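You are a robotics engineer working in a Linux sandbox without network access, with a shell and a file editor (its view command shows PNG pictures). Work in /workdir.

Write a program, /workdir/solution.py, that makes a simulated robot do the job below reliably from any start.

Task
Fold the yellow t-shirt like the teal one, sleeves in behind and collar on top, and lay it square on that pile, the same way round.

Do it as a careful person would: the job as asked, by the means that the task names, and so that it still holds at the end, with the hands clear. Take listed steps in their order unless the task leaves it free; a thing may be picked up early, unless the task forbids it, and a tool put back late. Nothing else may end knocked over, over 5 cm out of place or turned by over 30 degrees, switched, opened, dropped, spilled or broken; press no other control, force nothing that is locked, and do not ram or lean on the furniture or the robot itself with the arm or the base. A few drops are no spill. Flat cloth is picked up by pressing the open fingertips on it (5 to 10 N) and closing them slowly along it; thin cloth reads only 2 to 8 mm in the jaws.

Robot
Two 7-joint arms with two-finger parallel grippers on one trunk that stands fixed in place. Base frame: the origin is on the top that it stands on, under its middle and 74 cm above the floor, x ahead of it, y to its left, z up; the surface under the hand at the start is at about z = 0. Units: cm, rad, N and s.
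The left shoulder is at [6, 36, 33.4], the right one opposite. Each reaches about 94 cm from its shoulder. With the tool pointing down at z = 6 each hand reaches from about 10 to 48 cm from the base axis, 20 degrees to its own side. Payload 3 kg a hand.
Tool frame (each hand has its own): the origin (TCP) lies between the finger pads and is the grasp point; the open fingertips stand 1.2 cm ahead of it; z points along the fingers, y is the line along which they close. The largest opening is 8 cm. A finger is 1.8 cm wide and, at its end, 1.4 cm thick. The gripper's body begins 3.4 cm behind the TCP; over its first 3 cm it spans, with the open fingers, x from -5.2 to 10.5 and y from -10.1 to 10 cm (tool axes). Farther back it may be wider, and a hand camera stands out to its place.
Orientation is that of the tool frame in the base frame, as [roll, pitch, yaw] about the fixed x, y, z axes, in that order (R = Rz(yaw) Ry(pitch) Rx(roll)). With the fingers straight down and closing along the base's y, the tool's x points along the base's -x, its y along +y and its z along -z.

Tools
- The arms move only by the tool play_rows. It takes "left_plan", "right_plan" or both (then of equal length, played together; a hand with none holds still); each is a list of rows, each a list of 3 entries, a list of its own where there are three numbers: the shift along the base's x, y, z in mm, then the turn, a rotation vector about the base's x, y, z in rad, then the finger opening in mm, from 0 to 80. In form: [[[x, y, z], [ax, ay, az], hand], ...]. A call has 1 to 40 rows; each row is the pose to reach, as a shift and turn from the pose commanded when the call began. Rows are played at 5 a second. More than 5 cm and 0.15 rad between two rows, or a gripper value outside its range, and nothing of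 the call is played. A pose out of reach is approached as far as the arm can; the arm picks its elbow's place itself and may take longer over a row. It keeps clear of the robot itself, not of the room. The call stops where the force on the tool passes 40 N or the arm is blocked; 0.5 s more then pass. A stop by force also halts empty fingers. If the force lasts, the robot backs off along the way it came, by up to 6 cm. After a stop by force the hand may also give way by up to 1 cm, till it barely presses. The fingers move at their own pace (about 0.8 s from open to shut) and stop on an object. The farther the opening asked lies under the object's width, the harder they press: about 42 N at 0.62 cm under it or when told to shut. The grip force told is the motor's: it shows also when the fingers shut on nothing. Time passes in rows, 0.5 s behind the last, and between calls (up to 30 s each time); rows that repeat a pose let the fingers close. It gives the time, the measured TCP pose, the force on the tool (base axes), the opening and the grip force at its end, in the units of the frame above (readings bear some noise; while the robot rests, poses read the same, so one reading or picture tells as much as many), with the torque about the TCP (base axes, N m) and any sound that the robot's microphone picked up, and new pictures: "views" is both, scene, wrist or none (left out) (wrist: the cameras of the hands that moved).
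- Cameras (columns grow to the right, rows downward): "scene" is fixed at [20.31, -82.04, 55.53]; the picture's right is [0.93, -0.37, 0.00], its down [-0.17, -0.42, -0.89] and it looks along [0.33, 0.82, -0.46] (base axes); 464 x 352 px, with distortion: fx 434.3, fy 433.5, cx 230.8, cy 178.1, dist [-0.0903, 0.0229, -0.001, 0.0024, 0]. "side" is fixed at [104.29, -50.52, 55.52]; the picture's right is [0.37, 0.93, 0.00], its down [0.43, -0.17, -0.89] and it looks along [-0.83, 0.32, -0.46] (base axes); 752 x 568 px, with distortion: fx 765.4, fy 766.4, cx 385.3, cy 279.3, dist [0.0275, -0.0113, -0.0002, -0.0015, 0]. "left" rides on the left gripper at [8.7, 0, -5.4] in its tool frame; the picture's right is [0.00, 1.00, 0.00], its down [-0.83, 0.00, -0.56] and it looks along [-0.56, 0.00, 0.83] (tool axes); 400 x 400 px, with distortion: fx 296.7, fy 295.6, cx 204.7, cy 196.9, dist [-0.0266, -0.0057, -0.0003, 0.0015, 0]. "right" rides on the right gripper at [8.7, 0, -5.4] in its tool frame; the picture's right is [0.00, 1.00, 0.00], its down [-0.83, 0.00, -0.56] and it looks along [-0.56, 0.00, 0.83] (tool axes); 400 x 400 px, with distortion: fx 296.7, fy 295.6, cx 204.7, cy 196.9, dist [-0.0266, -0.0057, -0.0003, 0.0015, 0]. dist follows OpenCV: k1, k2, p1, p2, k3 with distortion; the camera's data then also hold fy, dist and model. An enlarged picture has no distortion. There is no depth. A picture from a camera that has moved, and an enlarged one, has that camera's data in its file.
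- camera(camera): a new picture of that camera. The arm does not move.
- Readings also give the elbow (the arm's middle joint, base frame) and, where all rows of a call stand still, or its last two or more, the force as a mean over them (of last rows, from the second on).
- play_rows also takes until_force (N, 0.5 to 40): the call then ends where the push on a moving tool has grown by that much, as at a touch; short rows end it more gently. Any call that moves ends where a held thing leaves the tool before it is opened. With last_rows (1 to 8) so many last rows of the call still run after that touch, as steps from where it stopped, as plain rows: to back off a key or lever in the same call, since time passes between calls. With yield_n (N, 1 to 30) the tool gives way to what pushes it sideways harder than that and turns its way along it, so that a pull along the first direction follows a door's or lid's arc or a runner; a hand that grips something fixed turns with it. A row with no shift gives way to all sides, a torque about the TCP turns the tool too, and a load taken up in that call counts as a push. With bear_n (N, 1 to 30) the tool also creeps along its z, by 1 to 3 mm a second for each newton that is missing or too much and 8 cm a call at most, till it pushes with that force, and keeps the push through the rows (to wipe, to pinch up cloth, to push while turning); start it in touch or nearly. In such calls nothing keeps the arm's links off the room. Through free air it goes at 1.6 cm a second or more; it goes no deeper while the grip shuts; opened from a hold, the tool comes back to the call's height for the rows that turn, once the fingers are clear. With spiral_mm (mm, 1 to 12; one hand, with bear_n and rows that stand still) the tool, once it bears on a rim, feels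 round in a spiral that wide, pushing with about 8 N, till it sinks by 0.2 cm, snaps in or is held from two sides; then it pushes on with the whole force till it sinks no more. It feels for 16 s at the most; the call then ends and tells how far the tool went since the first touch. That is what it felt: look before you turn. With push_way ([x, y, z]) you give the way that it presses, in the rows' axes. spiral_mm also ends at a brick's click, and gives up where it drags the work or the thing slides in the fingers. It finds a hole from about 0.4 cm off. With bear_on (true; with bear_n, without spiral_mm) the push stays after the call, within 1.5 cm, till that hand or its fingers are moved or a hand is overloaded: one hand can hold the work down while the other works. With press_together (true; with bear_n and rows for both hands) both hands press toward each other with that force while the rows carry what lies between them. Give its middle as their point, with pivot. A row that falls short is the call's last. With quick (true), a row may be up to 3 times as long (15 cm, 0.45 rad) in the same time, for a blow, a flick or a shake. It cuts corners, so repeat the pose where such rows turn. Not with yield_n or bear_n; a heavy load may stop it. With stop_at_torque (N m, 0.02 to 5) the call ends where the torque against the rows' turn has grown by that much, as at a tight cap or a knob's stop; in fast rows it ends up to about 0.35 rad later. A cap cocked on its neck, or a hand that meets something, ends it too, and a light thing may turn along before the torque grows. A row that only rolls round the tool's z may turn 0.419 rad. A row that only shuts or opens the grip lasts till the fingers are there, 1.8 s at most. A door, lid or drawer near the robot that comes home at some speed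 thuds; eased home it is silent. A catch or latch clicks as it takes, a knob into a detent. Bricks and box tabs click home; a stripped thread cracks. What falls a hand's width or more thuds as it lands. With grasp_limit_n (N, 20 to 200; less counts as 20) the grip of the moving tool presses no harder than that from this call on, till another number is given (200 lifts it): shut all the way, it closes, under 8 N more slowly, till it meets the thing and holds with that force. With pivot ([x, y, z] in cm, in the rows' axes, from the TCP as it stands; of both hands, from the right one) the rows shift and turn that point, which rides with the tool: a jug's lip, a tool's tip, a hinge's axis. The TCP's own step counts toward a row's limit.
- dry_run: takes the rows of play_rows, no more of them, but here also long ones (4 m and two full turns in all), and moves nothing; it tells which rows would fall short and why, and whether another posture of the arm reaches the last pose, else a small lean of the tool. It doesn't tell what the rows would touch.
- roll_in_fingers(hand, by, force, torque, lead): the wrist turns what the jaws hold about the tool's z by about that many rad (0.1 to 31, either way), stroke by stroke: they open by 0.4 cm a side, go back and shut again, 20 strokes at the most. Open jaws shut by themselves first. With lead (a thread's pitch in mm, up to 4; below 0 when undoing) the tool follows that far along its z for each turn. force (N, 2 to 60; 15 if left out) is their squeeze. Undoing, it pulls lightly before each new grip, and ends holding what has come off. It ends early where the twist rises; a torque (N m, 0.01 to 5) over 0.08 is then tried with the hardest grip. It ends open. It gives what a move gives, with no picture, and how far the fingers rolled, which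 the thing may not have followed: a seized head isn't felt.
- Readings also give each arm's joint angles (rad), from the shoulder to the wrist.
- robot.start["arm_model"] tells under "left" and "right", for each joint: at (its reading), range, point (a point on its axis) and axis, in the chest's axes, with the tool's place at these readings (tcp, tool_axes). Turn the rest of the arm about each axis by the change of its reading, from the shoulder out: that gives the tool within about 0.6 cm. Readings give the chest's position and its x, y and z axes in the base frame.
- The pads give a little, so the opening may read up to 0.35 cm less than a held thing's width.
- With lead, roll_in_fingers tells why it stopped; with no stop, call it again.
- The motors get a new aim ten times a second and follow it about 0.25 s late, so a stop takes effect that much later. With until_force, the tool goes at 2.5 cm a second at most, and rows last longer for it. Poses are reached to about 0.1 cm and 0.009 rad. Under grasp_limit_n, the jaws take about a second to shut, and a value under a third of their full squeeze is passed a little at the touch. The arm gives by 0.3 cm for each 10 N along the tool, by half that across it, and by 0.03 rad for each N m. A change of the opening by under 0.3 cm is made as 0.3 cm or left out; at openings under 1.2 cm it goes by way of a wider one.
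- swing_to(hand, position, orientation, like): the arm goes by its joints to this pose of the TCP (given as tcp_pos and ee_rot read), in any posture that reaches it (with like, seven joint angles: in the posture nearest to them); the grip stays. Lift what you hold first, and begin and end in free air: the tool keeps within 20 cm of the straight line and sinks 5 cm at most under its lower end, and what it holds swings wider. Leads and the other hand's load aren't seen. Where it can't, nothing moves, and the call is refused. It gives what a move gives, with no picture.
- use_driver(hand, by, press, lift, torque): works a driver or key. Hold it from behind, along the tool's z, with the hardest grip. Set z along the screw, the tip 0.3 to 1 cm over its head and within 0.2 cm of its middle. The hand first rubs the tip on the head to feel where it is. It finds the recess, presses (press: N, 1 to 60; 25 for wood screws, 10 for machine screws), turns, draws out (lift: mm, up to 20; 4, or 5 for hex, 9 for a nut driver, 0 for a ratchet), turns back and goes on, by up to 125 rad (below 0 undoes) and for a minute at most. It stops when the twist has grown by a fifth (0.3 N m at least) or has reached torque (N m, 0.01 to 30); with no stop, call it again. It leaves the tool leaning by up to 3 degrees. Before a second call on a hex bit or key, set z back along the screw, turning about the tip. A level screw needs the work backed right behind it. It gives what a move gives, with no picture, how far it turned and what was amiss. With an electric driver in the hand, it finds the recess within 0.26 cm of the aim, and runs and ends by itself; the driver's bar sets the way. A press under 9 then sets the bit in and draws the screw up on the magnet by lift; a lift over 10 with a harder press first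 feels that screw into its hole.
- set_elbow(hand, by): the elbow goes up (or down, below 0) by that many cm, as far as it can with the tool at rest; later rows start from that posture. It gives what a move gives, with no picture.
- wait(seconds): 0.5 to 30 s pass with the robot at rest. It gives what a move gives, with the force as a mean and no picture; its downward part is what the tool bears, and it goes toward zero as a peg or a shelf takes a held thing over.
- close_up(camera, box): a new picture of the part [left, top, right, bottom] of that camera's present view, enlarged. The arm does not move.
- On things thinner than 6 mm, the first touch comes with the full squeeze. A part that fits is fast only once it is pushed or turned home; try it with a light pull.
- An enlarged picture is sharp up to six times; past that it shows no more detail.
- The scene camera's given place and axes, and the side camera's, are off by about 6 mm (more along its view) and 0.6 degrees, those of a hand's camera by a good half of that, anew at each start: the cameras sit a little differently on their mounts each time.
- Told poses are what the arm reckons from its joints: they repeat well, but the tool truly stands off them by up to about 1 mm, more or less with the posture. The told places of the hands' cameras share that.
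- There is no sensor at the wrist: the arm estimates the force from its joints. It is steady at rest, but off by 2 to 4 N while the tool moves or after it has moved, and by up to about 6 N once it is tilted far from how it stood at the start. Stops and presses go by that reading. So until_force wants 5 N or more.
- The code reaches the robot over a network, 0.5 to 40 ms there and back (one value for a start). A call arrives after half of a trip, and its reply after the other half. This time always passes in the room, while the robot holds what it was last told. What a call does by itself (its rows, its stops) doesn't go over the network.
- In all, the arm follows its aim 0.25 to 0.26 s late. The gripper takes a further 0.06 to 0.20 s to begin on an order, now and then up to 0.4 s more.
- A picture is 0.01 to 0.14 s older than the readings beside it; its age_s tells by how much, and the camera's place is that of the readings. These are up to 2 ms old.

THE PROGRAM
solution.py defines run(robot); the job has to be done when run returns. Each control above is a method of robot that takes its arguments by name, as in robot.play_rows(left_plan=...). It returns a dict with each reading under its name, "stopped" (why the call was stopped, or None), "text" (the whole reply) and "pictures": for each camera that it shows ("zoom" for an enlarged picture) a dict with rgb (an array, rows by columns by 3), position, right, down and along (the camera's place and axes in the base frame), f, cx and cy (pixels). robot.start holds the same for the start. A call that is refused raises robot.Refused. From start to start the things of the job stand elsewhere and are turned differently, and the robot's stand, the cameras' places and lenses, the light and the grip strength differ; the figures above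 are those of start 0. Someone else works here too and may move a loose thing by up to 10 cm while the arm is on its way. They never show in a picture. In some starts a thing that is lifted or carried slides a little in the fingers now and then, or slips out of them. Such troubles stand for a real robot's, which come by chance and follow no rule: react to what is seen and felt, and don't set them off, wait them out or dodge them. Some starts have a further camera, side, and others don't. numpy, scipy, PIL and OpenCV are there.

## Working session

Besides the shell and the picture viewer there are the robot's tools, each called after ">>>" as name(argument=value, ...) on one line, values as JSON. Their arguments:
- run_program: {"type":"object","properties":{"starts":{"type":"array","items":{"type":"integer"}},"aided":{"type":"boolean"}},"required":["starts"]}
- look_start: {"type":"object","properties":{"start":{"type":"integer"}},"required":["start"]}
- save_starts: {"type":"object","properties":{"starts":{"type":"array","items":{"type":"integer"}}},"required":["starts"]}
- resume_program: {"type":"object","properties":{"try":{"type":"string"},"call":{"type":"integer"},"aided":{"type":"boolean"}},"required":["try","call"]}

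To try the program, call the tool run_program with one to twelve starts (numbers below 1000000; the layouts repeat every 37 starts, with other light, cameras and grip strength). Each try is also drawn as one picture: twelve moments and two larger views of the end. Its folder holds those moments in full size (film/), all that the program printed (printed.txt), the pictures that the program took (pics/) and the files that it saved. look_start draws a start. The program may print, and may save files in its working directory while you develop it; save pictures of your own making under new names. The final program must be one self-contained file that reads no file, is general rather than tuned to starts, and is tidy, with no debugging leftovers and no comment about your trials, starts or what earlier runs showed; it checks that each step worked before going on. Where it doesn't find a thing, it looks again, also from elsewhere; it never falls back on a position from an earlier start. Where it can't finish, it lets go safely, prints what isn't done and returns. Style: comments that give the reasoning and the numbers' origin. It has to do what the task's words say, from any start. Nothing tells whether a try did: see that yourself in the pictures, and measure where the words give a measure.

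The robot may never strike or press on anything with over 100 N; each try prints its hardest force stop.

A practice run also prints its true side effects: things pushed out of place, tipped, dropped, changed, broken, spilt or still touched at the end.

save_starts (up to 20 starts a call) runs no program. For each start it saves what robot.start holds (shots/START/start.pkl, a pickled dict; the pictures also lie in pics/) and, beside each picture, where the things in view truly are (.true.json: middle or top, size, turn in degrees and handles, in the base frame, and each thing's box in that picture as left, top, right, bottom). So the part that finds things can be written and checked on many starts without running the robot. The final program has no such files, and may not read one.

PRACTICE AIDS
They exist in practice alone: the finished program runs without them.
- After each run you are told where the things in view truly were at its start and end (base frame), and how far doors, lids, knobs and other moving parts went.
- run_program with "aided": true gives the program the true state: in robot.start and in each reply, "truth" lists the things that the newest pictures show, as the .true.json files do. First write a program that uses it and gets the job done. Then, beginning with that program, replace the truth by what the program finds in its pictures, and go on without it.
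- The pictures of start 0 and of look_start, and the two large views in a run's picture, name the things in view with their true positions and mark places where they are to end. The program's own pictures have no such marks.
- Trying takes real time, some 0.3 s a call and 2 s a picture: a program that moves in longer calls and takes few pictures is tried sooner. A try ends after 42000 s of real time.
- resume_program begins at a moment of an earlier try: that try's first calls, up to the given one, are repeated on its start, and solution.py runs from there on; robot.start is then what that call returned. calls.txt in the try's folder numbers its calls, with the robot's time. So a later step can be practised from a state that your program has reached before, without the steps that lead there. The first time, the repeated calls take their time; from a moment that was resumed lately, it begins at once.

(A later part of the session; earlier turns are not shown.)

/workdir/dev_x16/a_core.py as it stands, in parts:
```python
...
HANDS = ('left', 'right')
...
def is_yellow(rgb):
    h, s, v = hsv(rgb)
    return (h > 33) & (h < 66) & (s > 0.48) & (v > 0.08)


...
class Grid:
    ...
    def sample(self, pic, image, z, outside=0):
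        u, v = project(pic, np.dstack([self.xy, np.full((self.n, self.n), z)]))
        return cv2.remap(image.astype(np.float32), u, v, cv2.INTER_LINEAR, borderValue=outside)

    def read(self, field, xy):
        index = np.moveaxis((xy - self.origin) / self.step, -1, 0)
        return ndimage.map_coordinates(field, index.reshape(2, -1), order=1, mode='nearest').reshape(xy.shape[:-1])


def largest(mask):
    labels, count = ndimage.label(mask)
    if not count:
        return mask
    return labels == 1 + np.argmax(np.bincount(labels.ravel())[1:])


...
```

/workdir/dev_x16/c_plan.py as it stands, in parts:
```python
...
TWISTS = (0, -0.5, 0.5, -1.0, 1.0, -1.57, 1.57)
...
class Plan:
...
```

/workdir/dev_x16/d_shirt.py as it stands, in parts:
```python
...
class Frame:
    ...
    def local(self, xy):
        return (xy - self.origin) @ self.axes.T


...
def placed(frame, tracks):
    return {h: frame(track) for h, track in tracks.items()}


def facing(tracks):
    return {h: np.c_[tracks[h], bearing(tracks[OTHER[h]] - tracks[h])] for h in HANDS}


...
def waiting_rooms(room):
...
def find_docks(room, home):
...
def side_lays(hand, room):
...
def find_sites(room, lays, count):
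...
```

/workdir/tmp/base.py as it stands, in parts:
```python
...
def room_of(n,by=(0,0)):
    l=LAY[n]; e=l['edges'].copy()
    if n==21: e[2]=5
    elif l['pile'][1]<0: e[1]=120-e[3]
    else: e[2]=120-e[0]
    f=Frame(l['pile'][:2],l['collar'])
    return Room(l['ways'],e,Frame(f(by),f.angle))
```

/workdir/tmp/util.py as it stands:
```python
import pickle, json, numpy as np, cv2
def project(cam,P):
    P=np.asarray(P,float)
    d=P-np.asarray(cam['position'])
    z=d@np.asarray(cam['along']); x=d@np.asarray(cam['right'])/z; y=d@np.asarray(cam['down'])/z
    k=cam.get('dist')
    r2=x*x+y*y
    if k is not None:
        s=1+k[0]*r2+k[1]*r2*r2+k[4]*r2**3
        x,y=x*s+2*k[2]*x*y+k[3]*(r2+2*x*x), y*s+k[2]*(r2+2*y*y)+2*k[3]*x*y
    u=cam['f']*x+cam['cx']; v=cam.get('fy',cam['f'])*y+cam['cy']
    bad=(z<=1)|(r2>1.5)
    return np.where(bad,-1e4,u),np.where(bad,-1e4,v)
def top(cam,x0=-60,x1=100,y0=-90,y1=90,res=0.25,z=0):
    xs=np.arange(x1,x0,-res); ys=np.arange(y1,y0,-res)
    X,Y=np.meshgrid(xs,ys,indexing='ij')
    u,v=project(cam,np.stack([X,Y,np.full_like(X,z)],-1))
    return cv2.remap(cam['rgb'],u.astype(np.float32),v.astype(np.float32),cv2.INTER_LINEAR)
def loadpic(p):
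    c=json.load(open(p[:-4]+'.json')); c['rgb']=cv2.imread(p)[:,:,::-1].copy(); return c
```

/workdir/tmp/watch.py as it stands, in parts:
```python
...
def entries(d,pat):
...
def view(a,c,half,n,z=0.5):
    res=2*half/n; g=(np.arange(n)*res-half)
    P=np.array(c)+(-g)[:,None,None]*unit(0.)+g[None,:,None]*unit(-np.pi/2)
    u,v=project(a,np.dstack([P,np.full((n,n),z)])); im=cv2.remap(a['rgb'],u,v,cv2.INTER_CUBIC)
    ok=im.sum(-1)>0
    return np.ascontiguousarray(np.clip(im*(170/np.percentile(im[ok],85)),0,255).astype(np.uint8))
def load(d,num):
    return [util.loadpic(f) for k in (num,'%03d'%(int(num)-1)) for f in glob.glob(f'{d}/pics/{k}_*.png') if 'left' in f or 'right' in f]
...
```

```bash
cd /workdir; HALF=17 python tmp/watch.py 'LOOK packet' 4 400 runs/029_start{74,83,92,78,75,61,62,64,48,53,71}; for s in 74 83 92 78 75 61 62 64 48 53 71; do echo "== $s"; awk '/^strip collar/{p=1} /^LOOK packet/{p=0} p' runs/029_start$s/log.txt | grep -E 'bear_n|rows=1[5-9]|rows=2[0-9]' | sed -E 's/ e[0-9]+ q\[[^]]*\]//g; s/real=[0-9]+ //; s/, /,/g; s/F\[[^]]*\] //g; s/\{.*//' | cut -c1-160; done
```

```text
== 74
m58 t=181.5 rows=4 l:[62.9,-11.3,1.6,-2.2,-0.1,-0.1] w0.4 r:[54.8,-22.3,1.5,0.9,0.1,0.1] w0.43 
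m59 t=185.8 rows=19 l:[37.0,9.2,3.8,-2.3,-0.0,0.0] w0.4 r:[27.5,-1.8,3.8,0.8,0.2,0.3] w0.4  
== 83
m59 t=189.4 rows=4 l:[65.7,-12.5,1.5,-2.2,-0.1,-0.1] w0.41 r:[57.6,-23.0,1.6,0.9,0.1,0.1] w0.44 
m60 t=193.8 rows=19 l:[38.9,8.8,3.7,-2.3,0.0,-0.0] w0.41 r:[29.9,-2.0,3.9,0.9,0.2,0.2] w0.44  
== 92
m95 t=293.6 rows=4 l:[61.2,-8.8,1.5,-2.2,-0.1,-0.2] w0.31 r:[52.6,-20.2,1.6,0.9,-0.0,0.0] w0.33 
m96 t=298.2 rows=19 l:[33.9,11.8,3.7,-2.2,-0.2,-0.2] w0.31 r:[24.8,-0.1,4.0,0.9,0.0,-0.0] w0.33  
== 78
m110 t=317.7 rows=4 l:[63.2,-10.2,1.8,-2.2,-0.1,-0.1] w0.2 r:[55.9,-20.3,1.7,1.0,0.1,0.2] w0.31 
m113 t=322.5 rows=4 l:[63.0,-10.4,1.8,-2.2,-0.1,-0.1] w0.4 
m114 t=326.6 rows=18 l:[36.3,9.3,3.9,-2.2,-0.0,0.0] w0.38 r:[28.6,-1.2,3.9,0.9,0.2,0.2] w0.29  
== 75
m78 t=231.1 rows=4 l:[38.0,47.6,1.4,-2.3,-0.2,-0.2] w0.19 r:[31.0,39.9,1.8,1.3,0.1,0.3] w0.29 
m81 t=239.7 rows=4 l:[38.0,47.4,1.5,-2.3,-0.2,-0.2] w0.44 
m82 t=243.8 rows=18 l:[61.9,24.7,3.9,-2.3,-0.2,-0.2] w0.44 r:[54.0,16.6,3.6,1.3,0.4,0.4] w0.29 ERR0.6  
== 61
m59 t=188.9 rows=4 l:[62.8,-8.2,1.7,-2.2,0.0,-0.0] w0.35 r:[53.8,-20.3,1.6,0.9,0.1,0.2] w0.43 
m60 t=193.3 rows=19 l:[35.6,12.6,3.9,-2.2,-0.0,0.0] w0.32 r:[25.8,0.0,3.9,0.9,0.1,0.2] w0.43  
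== 62
m80 t=234.7 rows=4 l:[63.9,-11.1,1.6,-2.2,-0.2,-0.3] w0.23 r:[54.8,-22.9,1.6,0.9,-0.0,0.0] w0.19 
m83 t=240.0 rows=4 l:[63.7,-11.3,1.6,-2.2,-0.2,-0.3] w0.27 r:[54.9,-22.7,1.6,0.9,-0.0,0.0] w0.3 
m84 t=244.1 rows=18 l:[37.7,8.8,3.6,-2.3,-0.0,-0.0] w0.23 r:[28.3,-2.9,3.9,0.9,0.2,0.2] w0.3  
== 64
m66 t=202.7 rows=4 l:[63.0,-10.8,1.6,-2.2,-0.1,-0.2] w0.24 r:[52.8,-23.4,1.6,0.9,0.0,-0.0] w0.24 
m69 t=209.1 rows=4 l:[62.8,-11.0,1.6,-2.2,-0.1,-0.2] w0.38 r:[53.0,-23.1,1.6,0.9,0.0,0.0] w0.38 
m70 t=213.5 rows=19 l:[36.5,10.9,3.6,-2.3,-0.4,-0.0] w0.38 r:[25.7,-1.6,3.9,0.9,0.0,-0.1] w0.35  
== 48
m59 t=177.8 rows=4 l:[62.9,-10.4,1.7,-2.3,-0.0,-0.0] w0.4 r:[52.3,-22.4,1.5,0.8,0.1,0.1] w0.24 
m62 t=186.4 rows=4 r:[52.5,-22.1,1.6,0.9,0.1,0.1] w0.64 
m63 t=191.0 rows=19 l:[37.3,12.2,3.8,-2.3,-0.0,-0.0] w0.36 r:[26.4,-0.4,3.8,0.9,0.2,0.2] w0.6  
== 53
m67 t=213.8 rows=4 l:[38.7,47.8,1.5,-2.3,-0.1,-0.2] w0.48 r:[29.2,36.4,1.9,1.4,0.1,0.3] w0.36 
m68 t=217.9 rows=18 l:[63.5,27.5,4.0,-2.3,-0.2,-0.2] w0.48 r:[53.3,15.4,3.9,1.4,0.0,0.2] w0.36  
== 71
m130 t=368.2 rows=4 l:[36.4,49.8,1.5,-1.8,-0.1,-0.3] w0.31 r:[27.7,38.8,1.7,1.9,-0.1,0.3] w0.31 
m131 t=372.5 rows=18 l:[61.5,28.0,3.9,-1.8,-0.0,0.0] w0.31 r:[51.3,16.6,3.7,1.8,0.3,0.4] w0.27  
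```

View /workdir/tmp/a.png

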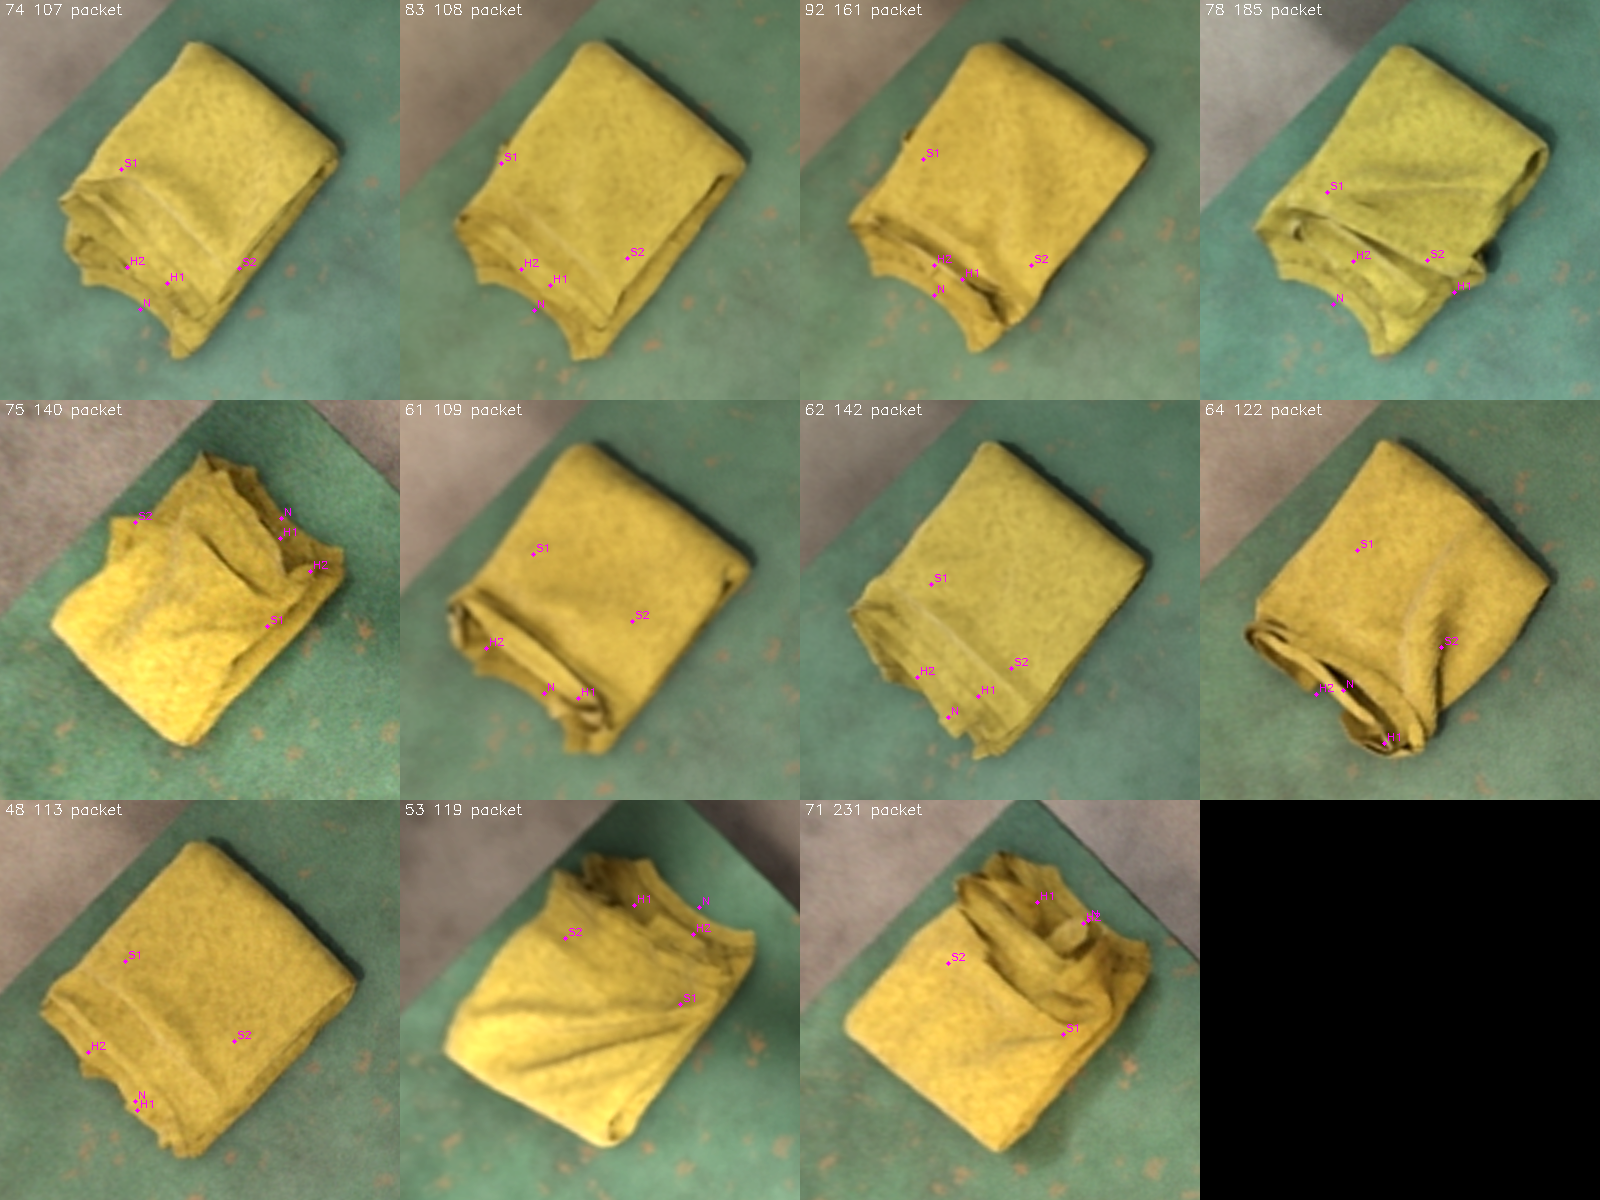

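```bash
cd /workdir; cat tmp/base.py tmp/t90.py tmp/t92.py; grep -h -E '^waiting|^docks|^room|^sites side' runs/029_start{75,53,71,84}/log.txt
```

```text
import sys,pickle,numpy as np
sys.path.insert(0,'/workdir/tmp')
src=''.join(open(f'/workdir/dev/{f}.py').read() for f in ('a_core','b_arms','c_plan','d_shirt','e_see','f_moves','g_job'))
class L_:
    def __call__(s,*a): pass
LOG=L_()
exec(src)
LAY=pickle.load(open('/workdir/tmp/layouts.pkl','rb')); LAY[25].update(ways=LAY[26]['ways'],edges=LAY[26]['edges'])
def room_of(n,by=(0,0)):
    l=LAY[n]; e=l['edges'].copy()
    if n==21: e[2]=5
    elif l['pile'][1]<0: e[1]=120-e[3]
    else: e[2]=120-e[0]
    f=Frame(l['pile'][:2],l['collar'])
    return Room(l['ways'],e,Frame(f(by),f.angle))
import sys,os
START=1; OPEN_STARTS=(1,) if os.environ.get('X') else ()
exec(open('/workdir/tmp/base.py').read())
import time
def show(room,s,home):
    parts=[round(min(e+Plan(room,facing(placed(s.frame,t)),twists=TWISTS[:3]).cost for e,t in st),1) for st in s.lay.later]
    grips={h:t[0] for h,t in placed(s.frame,s.lay.later[-1][0][1]).items()}
    c,dock=best_dock(room,s.frame(s.lay.packet),grips); there=room.with_pile(dock)
    land=Plan(there, facing(landing(there)), (), twist_cost=0.5).cost; carry=Plan(there,facing(carried(grips,landing(there))),twist_cost=0.5).cost
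    return f"{s.total:.1f} @{s.frame([0,-21.5]).round().tolist()} {np.degrees(s.frame.angle):.0f} s{s.frame.sign} d{s.lay.drag} own{s.total-s.cost:.1f} {[float(p) for p in parts]} dock{home.local(dock.origin).round().tolist()} {c:.1f} land{land:.1f} carry{carry:.1f} push{push_cost(room,dock):.1f}/{push_cost(there,home,True):.1f}"
for n in map(int,sys.argv[1:]):
    r0=room_of(n); home=r0.pile
    t=time.time()
    for room in waiting_rooms(r0):
        room.docks=find_docks(room,home)
        best=sorted([s for h in HANDS for s in find_sites(room,side_lays(h,room),30)[:2]],key=lambda s:s.total)
        print(n,home.local(room.pile.origin).round().tolist(),*[show(room,s,home) for s in best[:1]],f'cpu{time.time()-t:.0f}',sep=' | ',flush=True)
        if best[0].total<3.5: break
import sys,os
START=1; OPEN_STARTS=(1,) if os.environ.get('X') else ()
exec(open('/workdir/tmp/base.py').read())
import time
for n in map(int,sys.argv[1:]):
    r0=room_of(n); home=r0.pile
    for room in waiting_rooms(r0):
        t=time.time()
        room.docks=find_docks(room,home)
        J=Job.__new__(Job); J.room=room; J.known_sites={}
        out=[]
        for kind in ('side','hem','shoulders','wide'):
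            s=min([s for h in HANDS for s in J.sites(kind,h)],key=lambda s:s.total,default=None)
            out.append(f"{kind} {s.total:.1f} @{s.frame([0,-21.5]).round().astype(int).tolist()} {np.degrees(s.frame.angle):.0f}" if s else 'none')
        print(n,home.local(room.pile.origin).round().tolist(),*out,f'cpu{time.time()-t:.0f}',sep=' | ',flush=True)
room 0.1 [68.0, 30.0, 40.0, 40.0] [50.11, 18.25] 144
docks [(0.2, [0.0, 0.0]), (0.9, [-3.0, -0.0]), (0.9, [3.0, 0.0]), (1.0, [-6.0, -0.0])]
sites side left [6.4, 6.5, 6.7]
sites side right [8.9, 8.9, 9.2]
waiting [0.0, 0.0] 12.45
docks [(1.3, [0.0, 0.0]), (1.8, [-6.0, -0.0]), (1.9, [-18.0, -0.0]), (1.9, [-9.0, 0.0])]
sites side left [3.6, 4.0, 4.3]
sites side right [3.9, 4.3, 4.4]
waiting [-39.0, -0.0] 5.53
room 0.11 [68.0, 31.0, 35.0, 39.0] [48.39, 17.03] 137
docks [(0.2, [0.0, 0.0]), (0.8, [-3.0, -0.0]), (0.8, [3.0, 0.0]), (0.9, [-6.0, 0.0])]
sites side left [18.8, 19.9, 20.9]
sites side right [11.4, 11.7, 12.0]
waiting [0.0, 0.0] 19.91
docks [(1.0, [0.0, 0.0]), (1.5, [-15.0, -0.0]), (1.5, [-12.0, 0.0]), (1.5, [-18.0, 0.0])]
sites side left [8.6, 8.9, 9.7]
sites side right [3.8, 4.1, 4.1]
waiting [-36.0, -0.0] 5.61
room 0.11 [68.0, 35.0, 21.0, 35.0] [44.24, 18.67] 140
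docks [(0.2, [0.0, 0.0]), (0.8, [-3.0, 0.0]), (0.8, [3.0, -0.0]), (0.9, [-6.0, 0.0])]
sites side left [22.5, 35.0, 35.3]
sites side right [38.4, 47.4, 47.8]
waiting [0.0, 0.0] 31.79
docks [(1.2, [0.0, 0.0]), (1.7, [-12.0, 0.0]), (1.7, [-15.0, 0.0]), (1.7, [-9.0, 0.0])]
sites side left [7.3, 8.0, 8.6]
sites side right [6.0, 7.7, 7.7]
waiting [-36.0, -0.0] 9.63
docks [(0.5, [0.0, 0.0]), (1.0, [3.0, -0.0]), (1.0, [6.0, -0.0]), (1.0, [9.0, -0.0])]
sites side left [10.7, 11.0, 11.1]
sites side right [8.1, 10.2, 10.5]
waiting [15.0, -0.0] 13.05
room 0.09 [83.0, 35.0, 21.0, 35.0] [52.44, 26.53] 147
docks [(0.2, [0.0, 0.0]), (0.9, [-3.0, -0.0]), (0.9, [3.0, 0.0]), (1.0, [-6.0, -0.0])]
sites side left [10.3, 10.5, 10.9]
sites side right [8.0, 8.1, 8.3]
waiting [0.0, 0.0] 13.73
docks [(1.0, [0.0, 0.0]), (1.4, [-27.0, -0.0]), (1.4, [-24.0, -0.0]), (1.5, [-21.0, -0.0])]
sites side left [21.3, 23.8, 24.1]
sites side right [9.0, 63.3, 145.3]
waiting [-36.0, -0.0] 12.42
docks [(0.6, [0.0, 0.0]), (1.1, [3.0, 0.0]), (1.2, [6.0, 0.0]), (1.2, [9.0, 0.0])]
sites side left [4.0, 4.5, 4.7]
sites side right [6.7, 7.0, 7.3]
waiting [18.0, 0.0] 6.7
```

```bash
cd /workdir; cat > tmp/t102.py <<'E'
import sys,os
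exec(open('/workdir/tmp/base.py').read())
import time
def parts(room,s,tw):
    return [round(float(min(e+Plan(room,facing(placed(s.frame,t)),twists=tw).cost for e,t in st)),1) for st in s.lay.later]
for n in map(int,sys.argv[1:]):
    r0=room_of(n); home=r0.pile
    for room in list(waiting_rooms(r0))[1:]:
        room.docks=find_docks(room,home)
        t=time.time()
        allsites=[(s,h) for h in HANDS for s in find_sites(room,side_lays(h,room),120)]
        out={}
        for s,h in allsites:
            if s.total>12: continue
            p3,p1=parts(room,s,TWISTS[:3]),parts(room,s,(0,))
            tot=s.total+2*(p1[1]-p3[1])
            key=(round(np.degrees(s.frame.angle)),s.frame.sign)
            if key not in out or tot<out[key][0]: out[key]=(tot,s,h,p3,p1)
        print(n,home.local(room.pile.origin).round().tolist(),f'cpu{time.time()-t:.0f}')
        for key,(tot,s,h,p3,p1) in sorted(out.items(),key=lambda kv:kv[1][0])[:6]:
            print('   ',key,h,f'{tot:.1f} was {s.total:.1f} own {s.total-s.cost:.1f}',s.frame([0,-21.5]).round().tolist(),'d',s.lay.drag,p3,p1,flush=True)
E
(OMP_NUM_THREADS=1 python tmp/t102.py 1 2 5 6 8 > tmp/o1.txt &  OMP_NUM_THREADS=1 python tmp/t102.py 10 13 16 23 34 > tmp/o2.txt; wait); cat tmp/o1.txt tmp/o2.txt
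```

```text
1 [-36.0, -0.0] cpu30
    (310, -1) right 4.2 was 4.2 own 0.5 [50.0, 28.0] d 14 [0.6, 0.6, 0.5] [1.0, 0.6, 0.5]
    (320, -1) right 4.4 was 4.0 own 0.7 [48.0, 26.0] d 14 [0.6, 0.6, 0.4] [0.6, 0.8, 0.4]
    (330, -1) right 5.1 was 4.7 own 0.6 [46.0, 24.0] d 9 [0.5, 0.6, 0.3] [0.5, 0.8, 0.3]
    (70, -1) left 6.5 was 5.1 own 0.1 [36.0, 24.0] d 14 [0.1, 0.7, 1.0] [0.1, 1.4, 1.7]
    (50, -1) left 7.8 was 7.2 own 0.0 [38.0, 24.0] d 9 [0.1, 2.0, 0.6] [0.1, 2.3, 0.7]
    (60, -1) left 8.3 was 8.3 own 0.1 [34.0, 26.0] d 14 [0.1, 2.3, 1.4] [0.1, 2.3, 1.6]
1 [12.0, 0.0] cpu34
    (220, -1) right 5.4 was 5.4 own 1.1 [36.0, -2.0] d 9 [0.2, 0.3, 1.2] [0.2, 0.3, 5.4]
    (130, -1) left 5.8 was 5.8 own 0.6 [26.0, 6.0] d 9 [0.1, 0.4, 1.0] [0.1, 0.4, 1.5]
    (120, -1) left 5.9 was 5.9 own 0.7 [24.0, 6.0] d 14 [0.2, 0.7, 0.9] [1.6, 0.7, 1.0]
    (240, 1) right 6.1 was 6.1 own 0.5 [24.0, -2.0] d 14 [0.1, 0.6, 1.0] [0.1, 0.6, 1.0]
    (230, 1) right 6.3 was 5.9 own 0.2 [28.0, 0.0] d 14 [0.0, 0.5, 1.0] [0.0, 0.7, 1.6]
    (140, -1) left 6.8 was 6.8 own 0.3 [28.0, 6.0] d 9 [0.3, 0.4, 1.0] [0.4, 0.4, 5.7]
2 [-30.0, -0.0] cpu26
    (320, -1) right 7.6 was 7.6 own 0.1 [46.0, 20.0] d 4 [0.5, 0.5, 0.4] [0.5, 0.5, 0.4]
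    (310, -1) right 8.7 was 8.3 own 0.1 [46.0, 20.0] d 9 [0.6, 0.6, 0.4] [0.6, 0.8, 0.4]
    (330, -1) right 20.8 was 10.0 own 0.2 [42.0, 20.0] d 4 [0.5, 1.4, 0.3] [0.5, 6.8, 0.3]
2 [12.0, -0.0] cpu26
    (120, -1) left 5.9 was 5.9 own 0.7 [24.0, 6.0] d 14 [0.2, 0.7, 0.9] [0.3, 0.7, 1.3]
    (130, -1) left 6.1 was 6.1 own 0.6 [26.0, 6.0] d 9 [0.2, 0.4, 1.3] [0.3, 0.4, 3.3]
    (230, 1) right 7.2 was 7.2 own 0.3 [26.0, -4.0] d 14 [0.2, 0.8, 1.0] [0.2, 0.8, 1.6]
    (140, -1) left 8.9 was 8.9 own 0.2 [28.0, 4.0] d 9 [0.3, 0.4, 2.4] [0.3, 0.4, 17.9]
    (240, 1) right 9.2 was 8.8 own 0.8 [24.0, -4.0] d 14 [0.1, 1.5, 1.0] [0.1, 1.7, 1.0]
    (280, 1) right 10.5 was 8.7 own 0.4 [22.0, 0.0] d 14 [0.4, 2.7, 0.5] [0.6, 3.6, 0.5]
5 [-48.0, -0.0] cpu29
    (50, 1) left 7.1 was 5.3 own 0.1 [50.0, 18.0] d 4 [0.2, 1.0, 0.2] [0.2, 1.9, 0.2]
    (310, -1) right 7.4 was 6.4 own 0.5 [48.0, 30.0] d 14 [1.0, 0.7, 0.5] [8.9, 1.2, 0.5]
    (320, -1) right 7.8 was 6.8 own 1.5 [48.0, 30.0] d 14 [0.8, 0.6, 0.5] [1.2, 1.1, 0.5]
    (70, -1) left 9.9 was 8.5 own 0.1 [36.0, 26.0] d 14 [0.1, 1.5, 1.0] [0.5, 2.2, 1.7]
    (330, -1) right 10.5 was 9.1 own 1.1 [46.0, 28.0] d 14 [0.6, 0.8, 0.4] [0.6, 1.5, 0.4]
    (90, -1) left 11.2 was 11.2 own 0.2 [38.0, 28.0] d 9 [0.1, 1.0, 1.3] [0.1, 1.0, 8.6]
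5 [12.0, -0.0] cpu32
    (40, 1) left 4.1 was 3.9 own 0.5 [38.0, 6.0] d 4 [0.4, 0.3, 0.2] [0.8, 0.4, 0.2]
    (220, -1) right 4.5 was 4.5 own 0.3 [38.0, 6.0] d 4 [0.2, 0.2, 1.1] [0.3, 0.2, 8.5]
    (230, -1) right 4.8 was 4.2 own 0.4 [40.0, 12.0] d 4 [0.4, 0.5, 1.0] [1.0, 0.8, 1.6]
    (240, 1) right 5.7 was 5.7 own 0.1 [32.0, 10.0] d 14 [0.0, 0.5, 0.8] [0.0, 0.5, 0.9]
    (50, 1) left 6.9 was 6.9 own 0.8 [38.0, 10.0] d 4 [2.1, 0.2, 0.2] [297.7, 0.2, 0.2]
    (250, 1) right 7.5 was 7.5 own 0.1 [32.0, 10.0] d 14 [0.0, 0.8, 0.7] [0.0, 0.8, 0.7]
6 [-48.0, -0.0] cpu27
    (310, -1) right 9.0 was 8.0 own 1.2 [48.0, 32.0] d 14 [1.3, 0.7, 0.5] [18.1, 1.2, 0.5]
    (320, -1) right 10.0 was 9.0 own 1.5 [48.0, 30.0] d 14 [0.8, 0.6, 0.5] [1.2, 1.1, 0.5]
    (330, -1) right 11.5 was 9.9 own 2.7 [46.0, 30.0] d 14 [0.8, 1.1, 0.4] [0.8, 1.9, 0.4]
    (340, -1) right 19.2 was 11.2 own 1.8 [44.0, 28.0] d 14 [0.7, 1.3, 0.3] [0.7, 5.3, 0.3]
    (350, -1) left 21.0 was 6.0 own 0.5 [46.0, 32.0] d 14 [0.2, 1.3, 0.3] [0.2, 8.8, 0.3]
    (10, -1) left 43.0 was 11.8 own 0.2 [48.0, 30.0] d 14 [0.2, 3.2, 0.2] [0.2, 18.8, 0.2]
6 [12.0, 0.0] cpu35
    (230, -1) right 4.5 was 4.1 own 0.3 [40.0, 10.0] d 4 [0.2, 0.4, 1.0] [0.3, 0.6, 1.4]
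    (50, 1) left 4.6 was 4.6 own 0.2 [40.0, 8.0] d 4 [0.5, 0.2, 0.2] [44.3, 0.2, 0.2]
    (40, 1) left 4.6 was 4.6 own 0.3 [40.0, 8.0] d 4 [0.3, 0.2, 0.2] [0.3, 0.2, 0.2]
    (220, -1) right 5.1 was 5.1 own 0.3 [38.0, 6.0] d 4 [0.2, 0.2, 1.1] [0.3, 0.2, 8.5]
    (240, 1) right 5.8 was 5.8 own 0.1 [32.0, 10.0] d 14 [0.0, 0.5, 0.8] [0.0, 0.5, 0.9]
    (40, -1) left 6.8 was 6.8 own 0.1 [34.0, 14.0] d 9 [0.0, 0.5, 0.6] [0.0, 0.5, 0.6]
8 [-33.0, 0.0] cpu32
    (50, 1) left 4.7 was 4.7 own 0.1 [50.0, 14.0] d 4 [0.1, 0.5, 0.2] [0.1, 0.5, 0.2]
    (320, -1) right 5.0 was 4.6 own 0.7 [48.0, 26.0] d 14 [0.6, 0.6, 0.4] [0.6, 0.8, 0.4]
    (310, -1) right 5.3 was 4.1 own 0.1 [48.0, 28.0] d 14 [0.8, 0.6, 0.5] [3.9, 1.2, 0.5]
    (330, -1) right 5.7 was 4.9 own 0.7 [46.0, 26.0] d 9 [0.6, 0.7, 0.3] [0.6, 1.1, 0.3]
    (60, -1) left 5.7 was 4.1 own 0.0 [38.0, 22.0] d 14 [0.0, 1.0, 0.6] [0.0, 1.8, 0.6]
    (50, -1) left 5.9 was 5.7 own 0.0 [40.0, 22.0] d 9 [0.1, 1.5, 0.5] [0.1, 1.6, 0.5]
8 [15.0, 0.0] cpu32
    (130, -1) left 6.3 was 6.3 own 0.5 [26.0, 8.0] d 9 [0.2, 0.6, 1.0] [0.2, 0.6, 1.4]
    (230, 1) right 6.5 was 6.1 own 0.2 [28.0, 0.0] d 14 [0.0, 0.5, 1.0] [0.0, 0.7, 1.6]
    (240, 1) right 7.0 was 6.4 own 0.5 [24.0, -2.0] d 14 [0.1, 0.7, 1.0] [0.1, 1.0, 1.0]
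    (220, -1) right 7.1 was 7.1 own 2.5 [34.0, -2.0] d 9 [0.2, 0.3, 1.1] [0.2, 0.3, 5.7]
    (140, -1) left 7.3 was 7.3 own 0.6 [28.0, 8.0] d 4 [0.3, 0.3, 1.0] [0.3, 0.3, 5.1]
    (120, -1) left 7.7 was 7.7 own 0.7 [24.0, 6.0] d 9 [0.3, 0.7, 0.9] [7.2, 0.7, 1.0]
10 [-39.0, 0.0] cpu29
    (310, -1) right 9.0 was 8.0 own 0.5 [48.0, 30.0] d 14 [1.0, 0.7, 0.5] [8.9, 1.2, 0.5]
    (320, -1) right 10.5 was 8.7 own 1.3 [46.0, 30.0] d 4 [1.8, 1.1, 0.5] [4.8, 2.0, 0.5]
    (330, -1) right 15.1 was 11.1 own 0.9 [44.0, 28.0] d 9 [1.8, 2.0, 0.4] [2.5, 4.0, 0.4]
    (350, -1) left 20.9 was 5.9 own 0.5 [46.0, 32.0] d 14 [0.2, 1.3, 0.3] [0.2, 8.8, 0.3]
    (70, -1) left 24.6 was 11.4 own 0.1 [38.0, 26.0] d 14 [0.3, 3.3, 0.9] [0.9, 9.9, 1.3]
10 [18.0, -0.0] cpu34
    (230, -1) right 4.3 was 4.1 own 0.3 [40.0, 10.0] d 4 [0.2, 0.4, 1.0] [0.3, 0.5, 1.4]
    (40, 1) left 4.8 was 4.6 own 0.5 [38.0, 6.0] d 4 [0.4, 0.3, 0.2] [0.8, 0.4, 0.2]
    (220, -1) right 5.2 was 5.2 own 0.3 [38.0, 6.0] d 4 [0.2, 0.2, 1.1] [0.3, 0.2, 8.5]
    (50, 1) left 5.6 was 5.6 own 0.4 [40.0, 10.0] d 4 [0.7, 0.2, 0.2] [26.7, 0.2, 0.2]
    (240, 1) right 5.8 was 5.8 own 0.1 [32.0, 10.0] d 14 [0.0, 0.5, 0.8] [0.0, 0.5, 0.9]
    (40, -1) left 7.1 was 7.1 own 0.1 [34.0, 12.0] d 9 [0.1, 0.4, 0.5] [0.1, 0.4, 0.5]
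13 [-30.0, -0.0] cpu26
    (320, -1) right 5.2 was 5.0 own 0.3 [48.0, 24.0] d 14 [0.6, 0.5, 0.4] [0.6, 0.6, 0.4]
    (310, -1) right 5.8 was 5.4 own 0.1 [48.0, 24.0] d 14 [0.7, 0.6, 0.5] [0.9, 0.8, 0.5]
    (330, -1) right 6.4 was 6.2 own 0.3 [46.0, 22.0] d 14 [0.5, 0.5, 0.3] [0.5, 0.6, 0.3]
    (300, -1) right 12.1 was 10.9 own 0.1 [46.0, 22.0] d 14 [1.1, 0.7, 0.5] [7.6, 1.3, 0.5]
13 [15.0, -0.0] cpu29
    (120, -1) left 5.6 was 5.6 own 0.7 [24.0, 6.0] d 14 [0.1, 0.7, 0.9] [0.1, 0.7, 1.0]
    (130, -1) left 6.0 was 6.0 own 0.6 [26.0, 6.0] d 9 [0.2, 0.4, 1.0] [0.3, 0.4, 1.5]
    (140, -1) left 6.4 was 6.4 own 0.3 [28.0, 6.0] d 9 [0.3, 0.4, 1.0] [0.3, 0.4, 5.8]
    (230, 1) right 6.7 was 6.7 own 0.2 [28.0, 0.0] d 14 [0.1, 0.7, 1.0] [0.1, 0.7, 1.6]
    (240, 1) right 7.9 was 7.9 own 0.2 [26.0, -4.0] d 9 [0.1, 1.4, 0.8] [0.1, 1.4, 0.8]
    (70, -1) left 9.7 was 8.9 own 0.3 [26.0, 0.0] d 14 [0.2, 1.6, 0.3] [0.2, 2.0, 0.3]
16 [-36.0, -0.0] cpu31
    (50, 1) left 3.9 was 3.9 own 0.1 [50.0, 14.0] d 4 [0.1, 0.4, 0.2] [0.1, 0.4, 0.2]
    (40, 1) left 4.3 was 4.3 own 0.1 [52.0, 12.0] d 4 [0.0, 0.5, 0.2] [0.0, 0.5, 0.2]
    (310, -1) right 4.3 was 4.3 own 0.1 [50.0, 26.0] d 14 [0.6, 0.6, 0.5] [0.7, 0.6, 0.5]
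    (320, -1) right 4.4 was 4.2 own 0.3 [48.0, 24.0] d 14 [0.6, 0.5, 0.4] [0.6, 0.6, 0.4]
    (330, -1) right 4.9 was 4.5 own 0.6 [46.0, 24.0] d 9 [0.5, 0.6, 0.3] [0.5, 0.8, 0.3]
    (50, -1) left 5.6 was 5.4 own 0.0 [38.0, 24.0] d 14 [0.1, 1.6, 0.6] [0.1, 1.7, 0.7]
16 [15.0, -0.0] cpu35
    (120, -1) left 5.4 was 5.4 own 0.7 [24.0, 6.0] d 14 [0.1, 0.7, 0.9] [0.1, 0.7, 1.0]
    (240, 1) right 5.7 was 5.7 own 0.3 [26.0, -2.0] d 14 [0.1, 0.5, 0.9] [0.1, 0.5, 0.9]
    (130, -1) left 5.8 was 5.8 own 0.3 [26.0, 4.0] d 14 [0.1, 0.5, 1.0] [0.1, 0.5, 1.6]
    (230, 1) right 5.9 was 5.9 own 0.3 [28.0, -2.0] d 9 [0.0, 0.3, 1.0] [0.0, 0.3, 1.5]
    (220, -1) right 5.9 was 5.9 own 2.2 [36.0, 0.0] d 9 [0.1, 0.3, 1.2] [0.1, 0.3, 6.1]
    (140, -1) left 6.4 was 6.4 own 0.4 [30.0, 10.0] d 4 [0.3, 0.3, 1.1] [0.3, 0.3, 4.0]
23 [-36.0, -0.0] cpu31
    (310, -1) right 4.1 was 4.1 own 0.5 [50.0, 28.0] d 14 [0.6, 0.6, 0.5] [1.0, 0.6, 0.5]
    (320, -1) right 4.4 was 4.0 own 0.7 [48.0, 26.0] d 14 [0.6, 0.6, 0.4] [0.6, 0.8, 0.4]
    (330, -1) right 4.9 was 4.5 own 0.6 [46.0, 24.0] d 9 [0.5, 0.6, 0.3] [0.5, 0.8, 0.3]
    (60, -1) left 6.1 was 4.9 own 0.0 [38.0, 22.0] d 14 [0.1, 1.4, 0.6] [0.1, 2.0, 0.6]
    (50, -1) left 6.1 was 5.9 own 0.0 [38.0, 24.0] d 14 [0.1, 1.6, 0.6] [0.1, 1.7, 0.7]
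    (50, 1) left 6.2 was 6.2 own 0.1 [54.0, 12.0] d 9 [0.0, 0.4, 0.2] [0.0, 0.4, 0.2]
23 [12.0, -0.0] cpu35
    (130, -1) left 5.7 was 5.7 own 0.3 [26.0, 4.0] d 14 [0.1, 0.5, 1.0] [0.1, 0.5, 1.6]
    (240, 1) right 6.0 was 6.0 own 0.5 [24.0, -2.0] d 14 [0.1, 0.6, 1.0] [0.1, 0.6, 1.0]
    (120, -1) left 6.2 was 6.2 own 0.7 [24.0, 6.0] d 14 [0.4, 0.7, 0.9] [11.5, 0.7, 1.0]
    (230, 1) right 6.3 was 5.9 own 0.2 [28.0, 0.0] d 14 [0.0, 0.5, 1.0] [0.0, 0.7, 1.6]
    (140, -1) left 6.6 was 6.6 own 0.1 [30.0, 6.0] d 4 [0.2, 0.3, 1.0] [0.3, 0.3, 5.1]
    (220, -1) right 6.7 was 6.7 own 2.5 [34.0, -2.0] d 9 [0.2, 0.3, 1.1] [0.2, 0.3, 5.7]
34 [-33.0, 0.0] cpu29
    (50, 1) left 6.7 was 6.7 own 0.1 [50.0, 16.0] d 4 [0.1, 0.4, 0.2] [0.1, 0.4, 0.2]
    (310, -1) right 8.7 was 7.7 own 1.2 [48.0, 32.0] d 14 [1.2, 0.7, 0.5] [18.0, 1.2, 0.5]
    (60, -1) left 8.8 was 8.6 own 0.1 [36.0, 24.0] d 14 [0.2, 2.2, 0.9] [0.2, 2.3, 1.1]
    (320, -1) right 10.6 was 8.8 own 1.3 [46.0, 30.0] d 4 [1.8, 1.1, 0.5] [4.8, 2.0, 0.5]
    (50, -1) left 11.0 was 9.8 own 0.1 [36.0, 26.0] d 14 [0.1, 3.2, 0.9] [0.1, 3.8, 1.1]
    (70, -1) left 11.1 was 9.1 own 0.1 [32.0, 26.0] d 14 [0.2, 1.2, 2.0] [0.6, 2.2, 4.8]
34 [15.0, -0.0] cpu26
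    (220, -1) right 6.9 was 6.7 own 1.6 [32.0, 2.0] d 4 [0.4, 0.4, 1.1] [0.4, 0.5, 7.8]
    (240, 1) right 8.5 was 8.5 own 0.8 [22.0, -2.0] d 14 [0.1, 1.0, 1.0] [0.1, 1.0, 1.0]
    (230, 1) right 8.9 was 8.3 own 0.2 [30.0, 4.0] d 9 [0.0, 0.4, 0.9] [0.0, 0.7, 1.6]
    (220, 1) right 12.2 was 12.0 own 0.1 [32.0, 2.0] d 4 [0.0, 0.4, 1.1] [0.0, 0.5, 7.8]
    (60, -1) left 16.0 was 11.0 own 0.3 [28.0, 2.0] d 14 [0.2, 1.0, 0.3] [0.2, 3.5, 0.3]
    (50, -1) left 19.1 was 11.1 own 0.2 [30.0, 2.0] d 14 [0.2, 1.0, 0.2] [0.2, 5.0, 0.2]
```

```bash
cd /workdir; cat > tmp/before.py <<'E'
import sys,numpy as np,cv2
sys.path.insert(0,'/workdir/tmp')
from watch import *
# the 'open' look before each side look, and the side look
n=int(sys.argv[2]); cols=int(sys.argv[1]); ims=[]
for d in sys.argv[3:]:
    es=entries(d,'LOOK'); tags=[e[0].split()[-1] for e in es]
    for k in range(1,len(es)):
        if tags[k]=='side' and tags[k-1]=='open':
            pair=[]
            for j in (k-1,k):
                a=load(d,es[j][1])[0]
                g=Grid((35,-5),60,0.5); m=largest(g.sample(a,is_yellow(a['rgb']),0.5)>0.5); p=g.xy[m]; c=(p.max(0)+p.min(0))/2
                im=view(a,c,30,n,0.5); cv2.putText(im,d.split('_start')[1]+' '+es[j][1],(4,14),0,0.5,(255,255,255))
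                for name,q in zip(('H2','H1','S1','S2','N'),es[j][2] or []):
                    u,v=int((30-(q[1]-c[1]))*n/60),int((30-(q[0]-c[0]))*n/60)
                    cv2.circle(im,(u,v),2,(255,0,255),-1); cv2.putText(im,name,(u+3,v-3),0,0.35,(255,0,255))
                pair.append(im)
            ims.append(np.hstack(pair))
ims+=[np.zeros_like(ims[0])]*(-len(ims)%cols)
cv2.imwrite('/workdir/tmp/a.png',np.vstack([np.hstack(ims[i:i+cols]) for i in range(0,len(ims),cols)])[:,:,::-1])
E
python tmp/before.py 3 320 runs/029_start{74,83,92,78,75,84,61,62,64,48,53,71};  for s in 74 83 92 78 75 84 61 62 64 48 53 71; do echo "== $s"; awk '/^  side/{p=1} /^SIDE/{p=0} p' runs/029_start$s/log.txt | grep -E 'bear_n' | sed -E 's/ e[0-9]+ q\[[^]]*\]//g; s/real=[0-9]+ //; s/, /,/g; s/F\[[^]]*\] //g; s/\{.*//' | cut -c1-160; done
```

```text
== 74
m36 t=126.5 rows=4 l:[62.9,-17.1,1.6,-3.6,0.1,-0.1] w0.43 r:[29.9,1.1,1.5,-0.5,0.1,-0.1] w0.4 
== 83
m37 t=138.8 rows=4 l:[50.3,-4.8,1.5,-3.5,0.0,-0.0] w0.41 r:[14.1,7.5,1.5,-0.3,-0.0,0.0] w0.48 
== 92
m73 t=238.1 rows=4 l:[48.2,-6.2,1.5,-3.5,0.0,-0.0] w0.39 r:[12.8,5.6,1.5,-0.3,-0.0,0.0] w0.34 
== 78
m88 t=266.7 rows=4 l:[49.5,-4.3,1.5,-3.4,-0.0,0.0] w0.43 r:[13.2,5.6,1.5,-0.3,0.0,-0.0] w0.4 
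== 75
m57 t=184.2 rows=4 l:[50.6,34.9,1.5,-2.6,-0.0,0.0] w0.34 r:[19.0,16.1,1.5,0.5,-0.0,0.0] w0.27 
== 84
m100 t=300.8 rows=4 l:[41.7,29.6,1.6,-2.5,-0.0,0.0] w0.4 r:[11.6,7.1,1.4,0.1,0.0,0.0] w0.25 
m103 t=309.4 rows=4 r:[12.6,8.0,1.4,0.1,0.0,0.0] w0.28 
m106 t=318.3 rows=4 r:[13.7,8.7,1.6,0.1,0.0,0.0] w0.45 
== 61
m37 t=124.4 rows=4 l:[55.5,-4.7,1.5,-3.5,-0.0,-0.0] w0.41 r:[19.3,8.0,1.5,-0.3,-0.0,-0.0] w0.32 
== 62
m58 t=177.5 rows=4 l:[54.3,-8.1,1.4,-3.5,0.0,-0.0] w0.34 r:[19.8,3.0,1.5,-0.3,0.0,-0.0] w0.34 
== 64
m36 t=126.9 rows=4 l:[63.2,-16.4,1.6,-3.7,0.1,-0.1] w0.35 r:[31.8,4.0,1.6,-0.6,0.2,-0.1] w0.42 
== 48
m37 t=123.8 rows=4 l:[55.6,-9.6,1.6,-3.5,0.0,-0.0] w0.36 r:[20.5,4.4,1.6,-0.4,0.0,0.0] w0.44 
== 53
m46 t=158.1 rows=4 l:[48.8,39.5,1.5,-2.5,0.0,0.0] w0.44 r:[19.9,15.6,1.5,1.7,0.0,0.0] w0.27 
== 71
m104 t=306.0 rows=4 l:[47.0,41.6,1.6,-2.5,-0.0,-0.0] w0.35 r:[17.0,17.9,1.4,0.7,0.0,0.0] w0.23 
```

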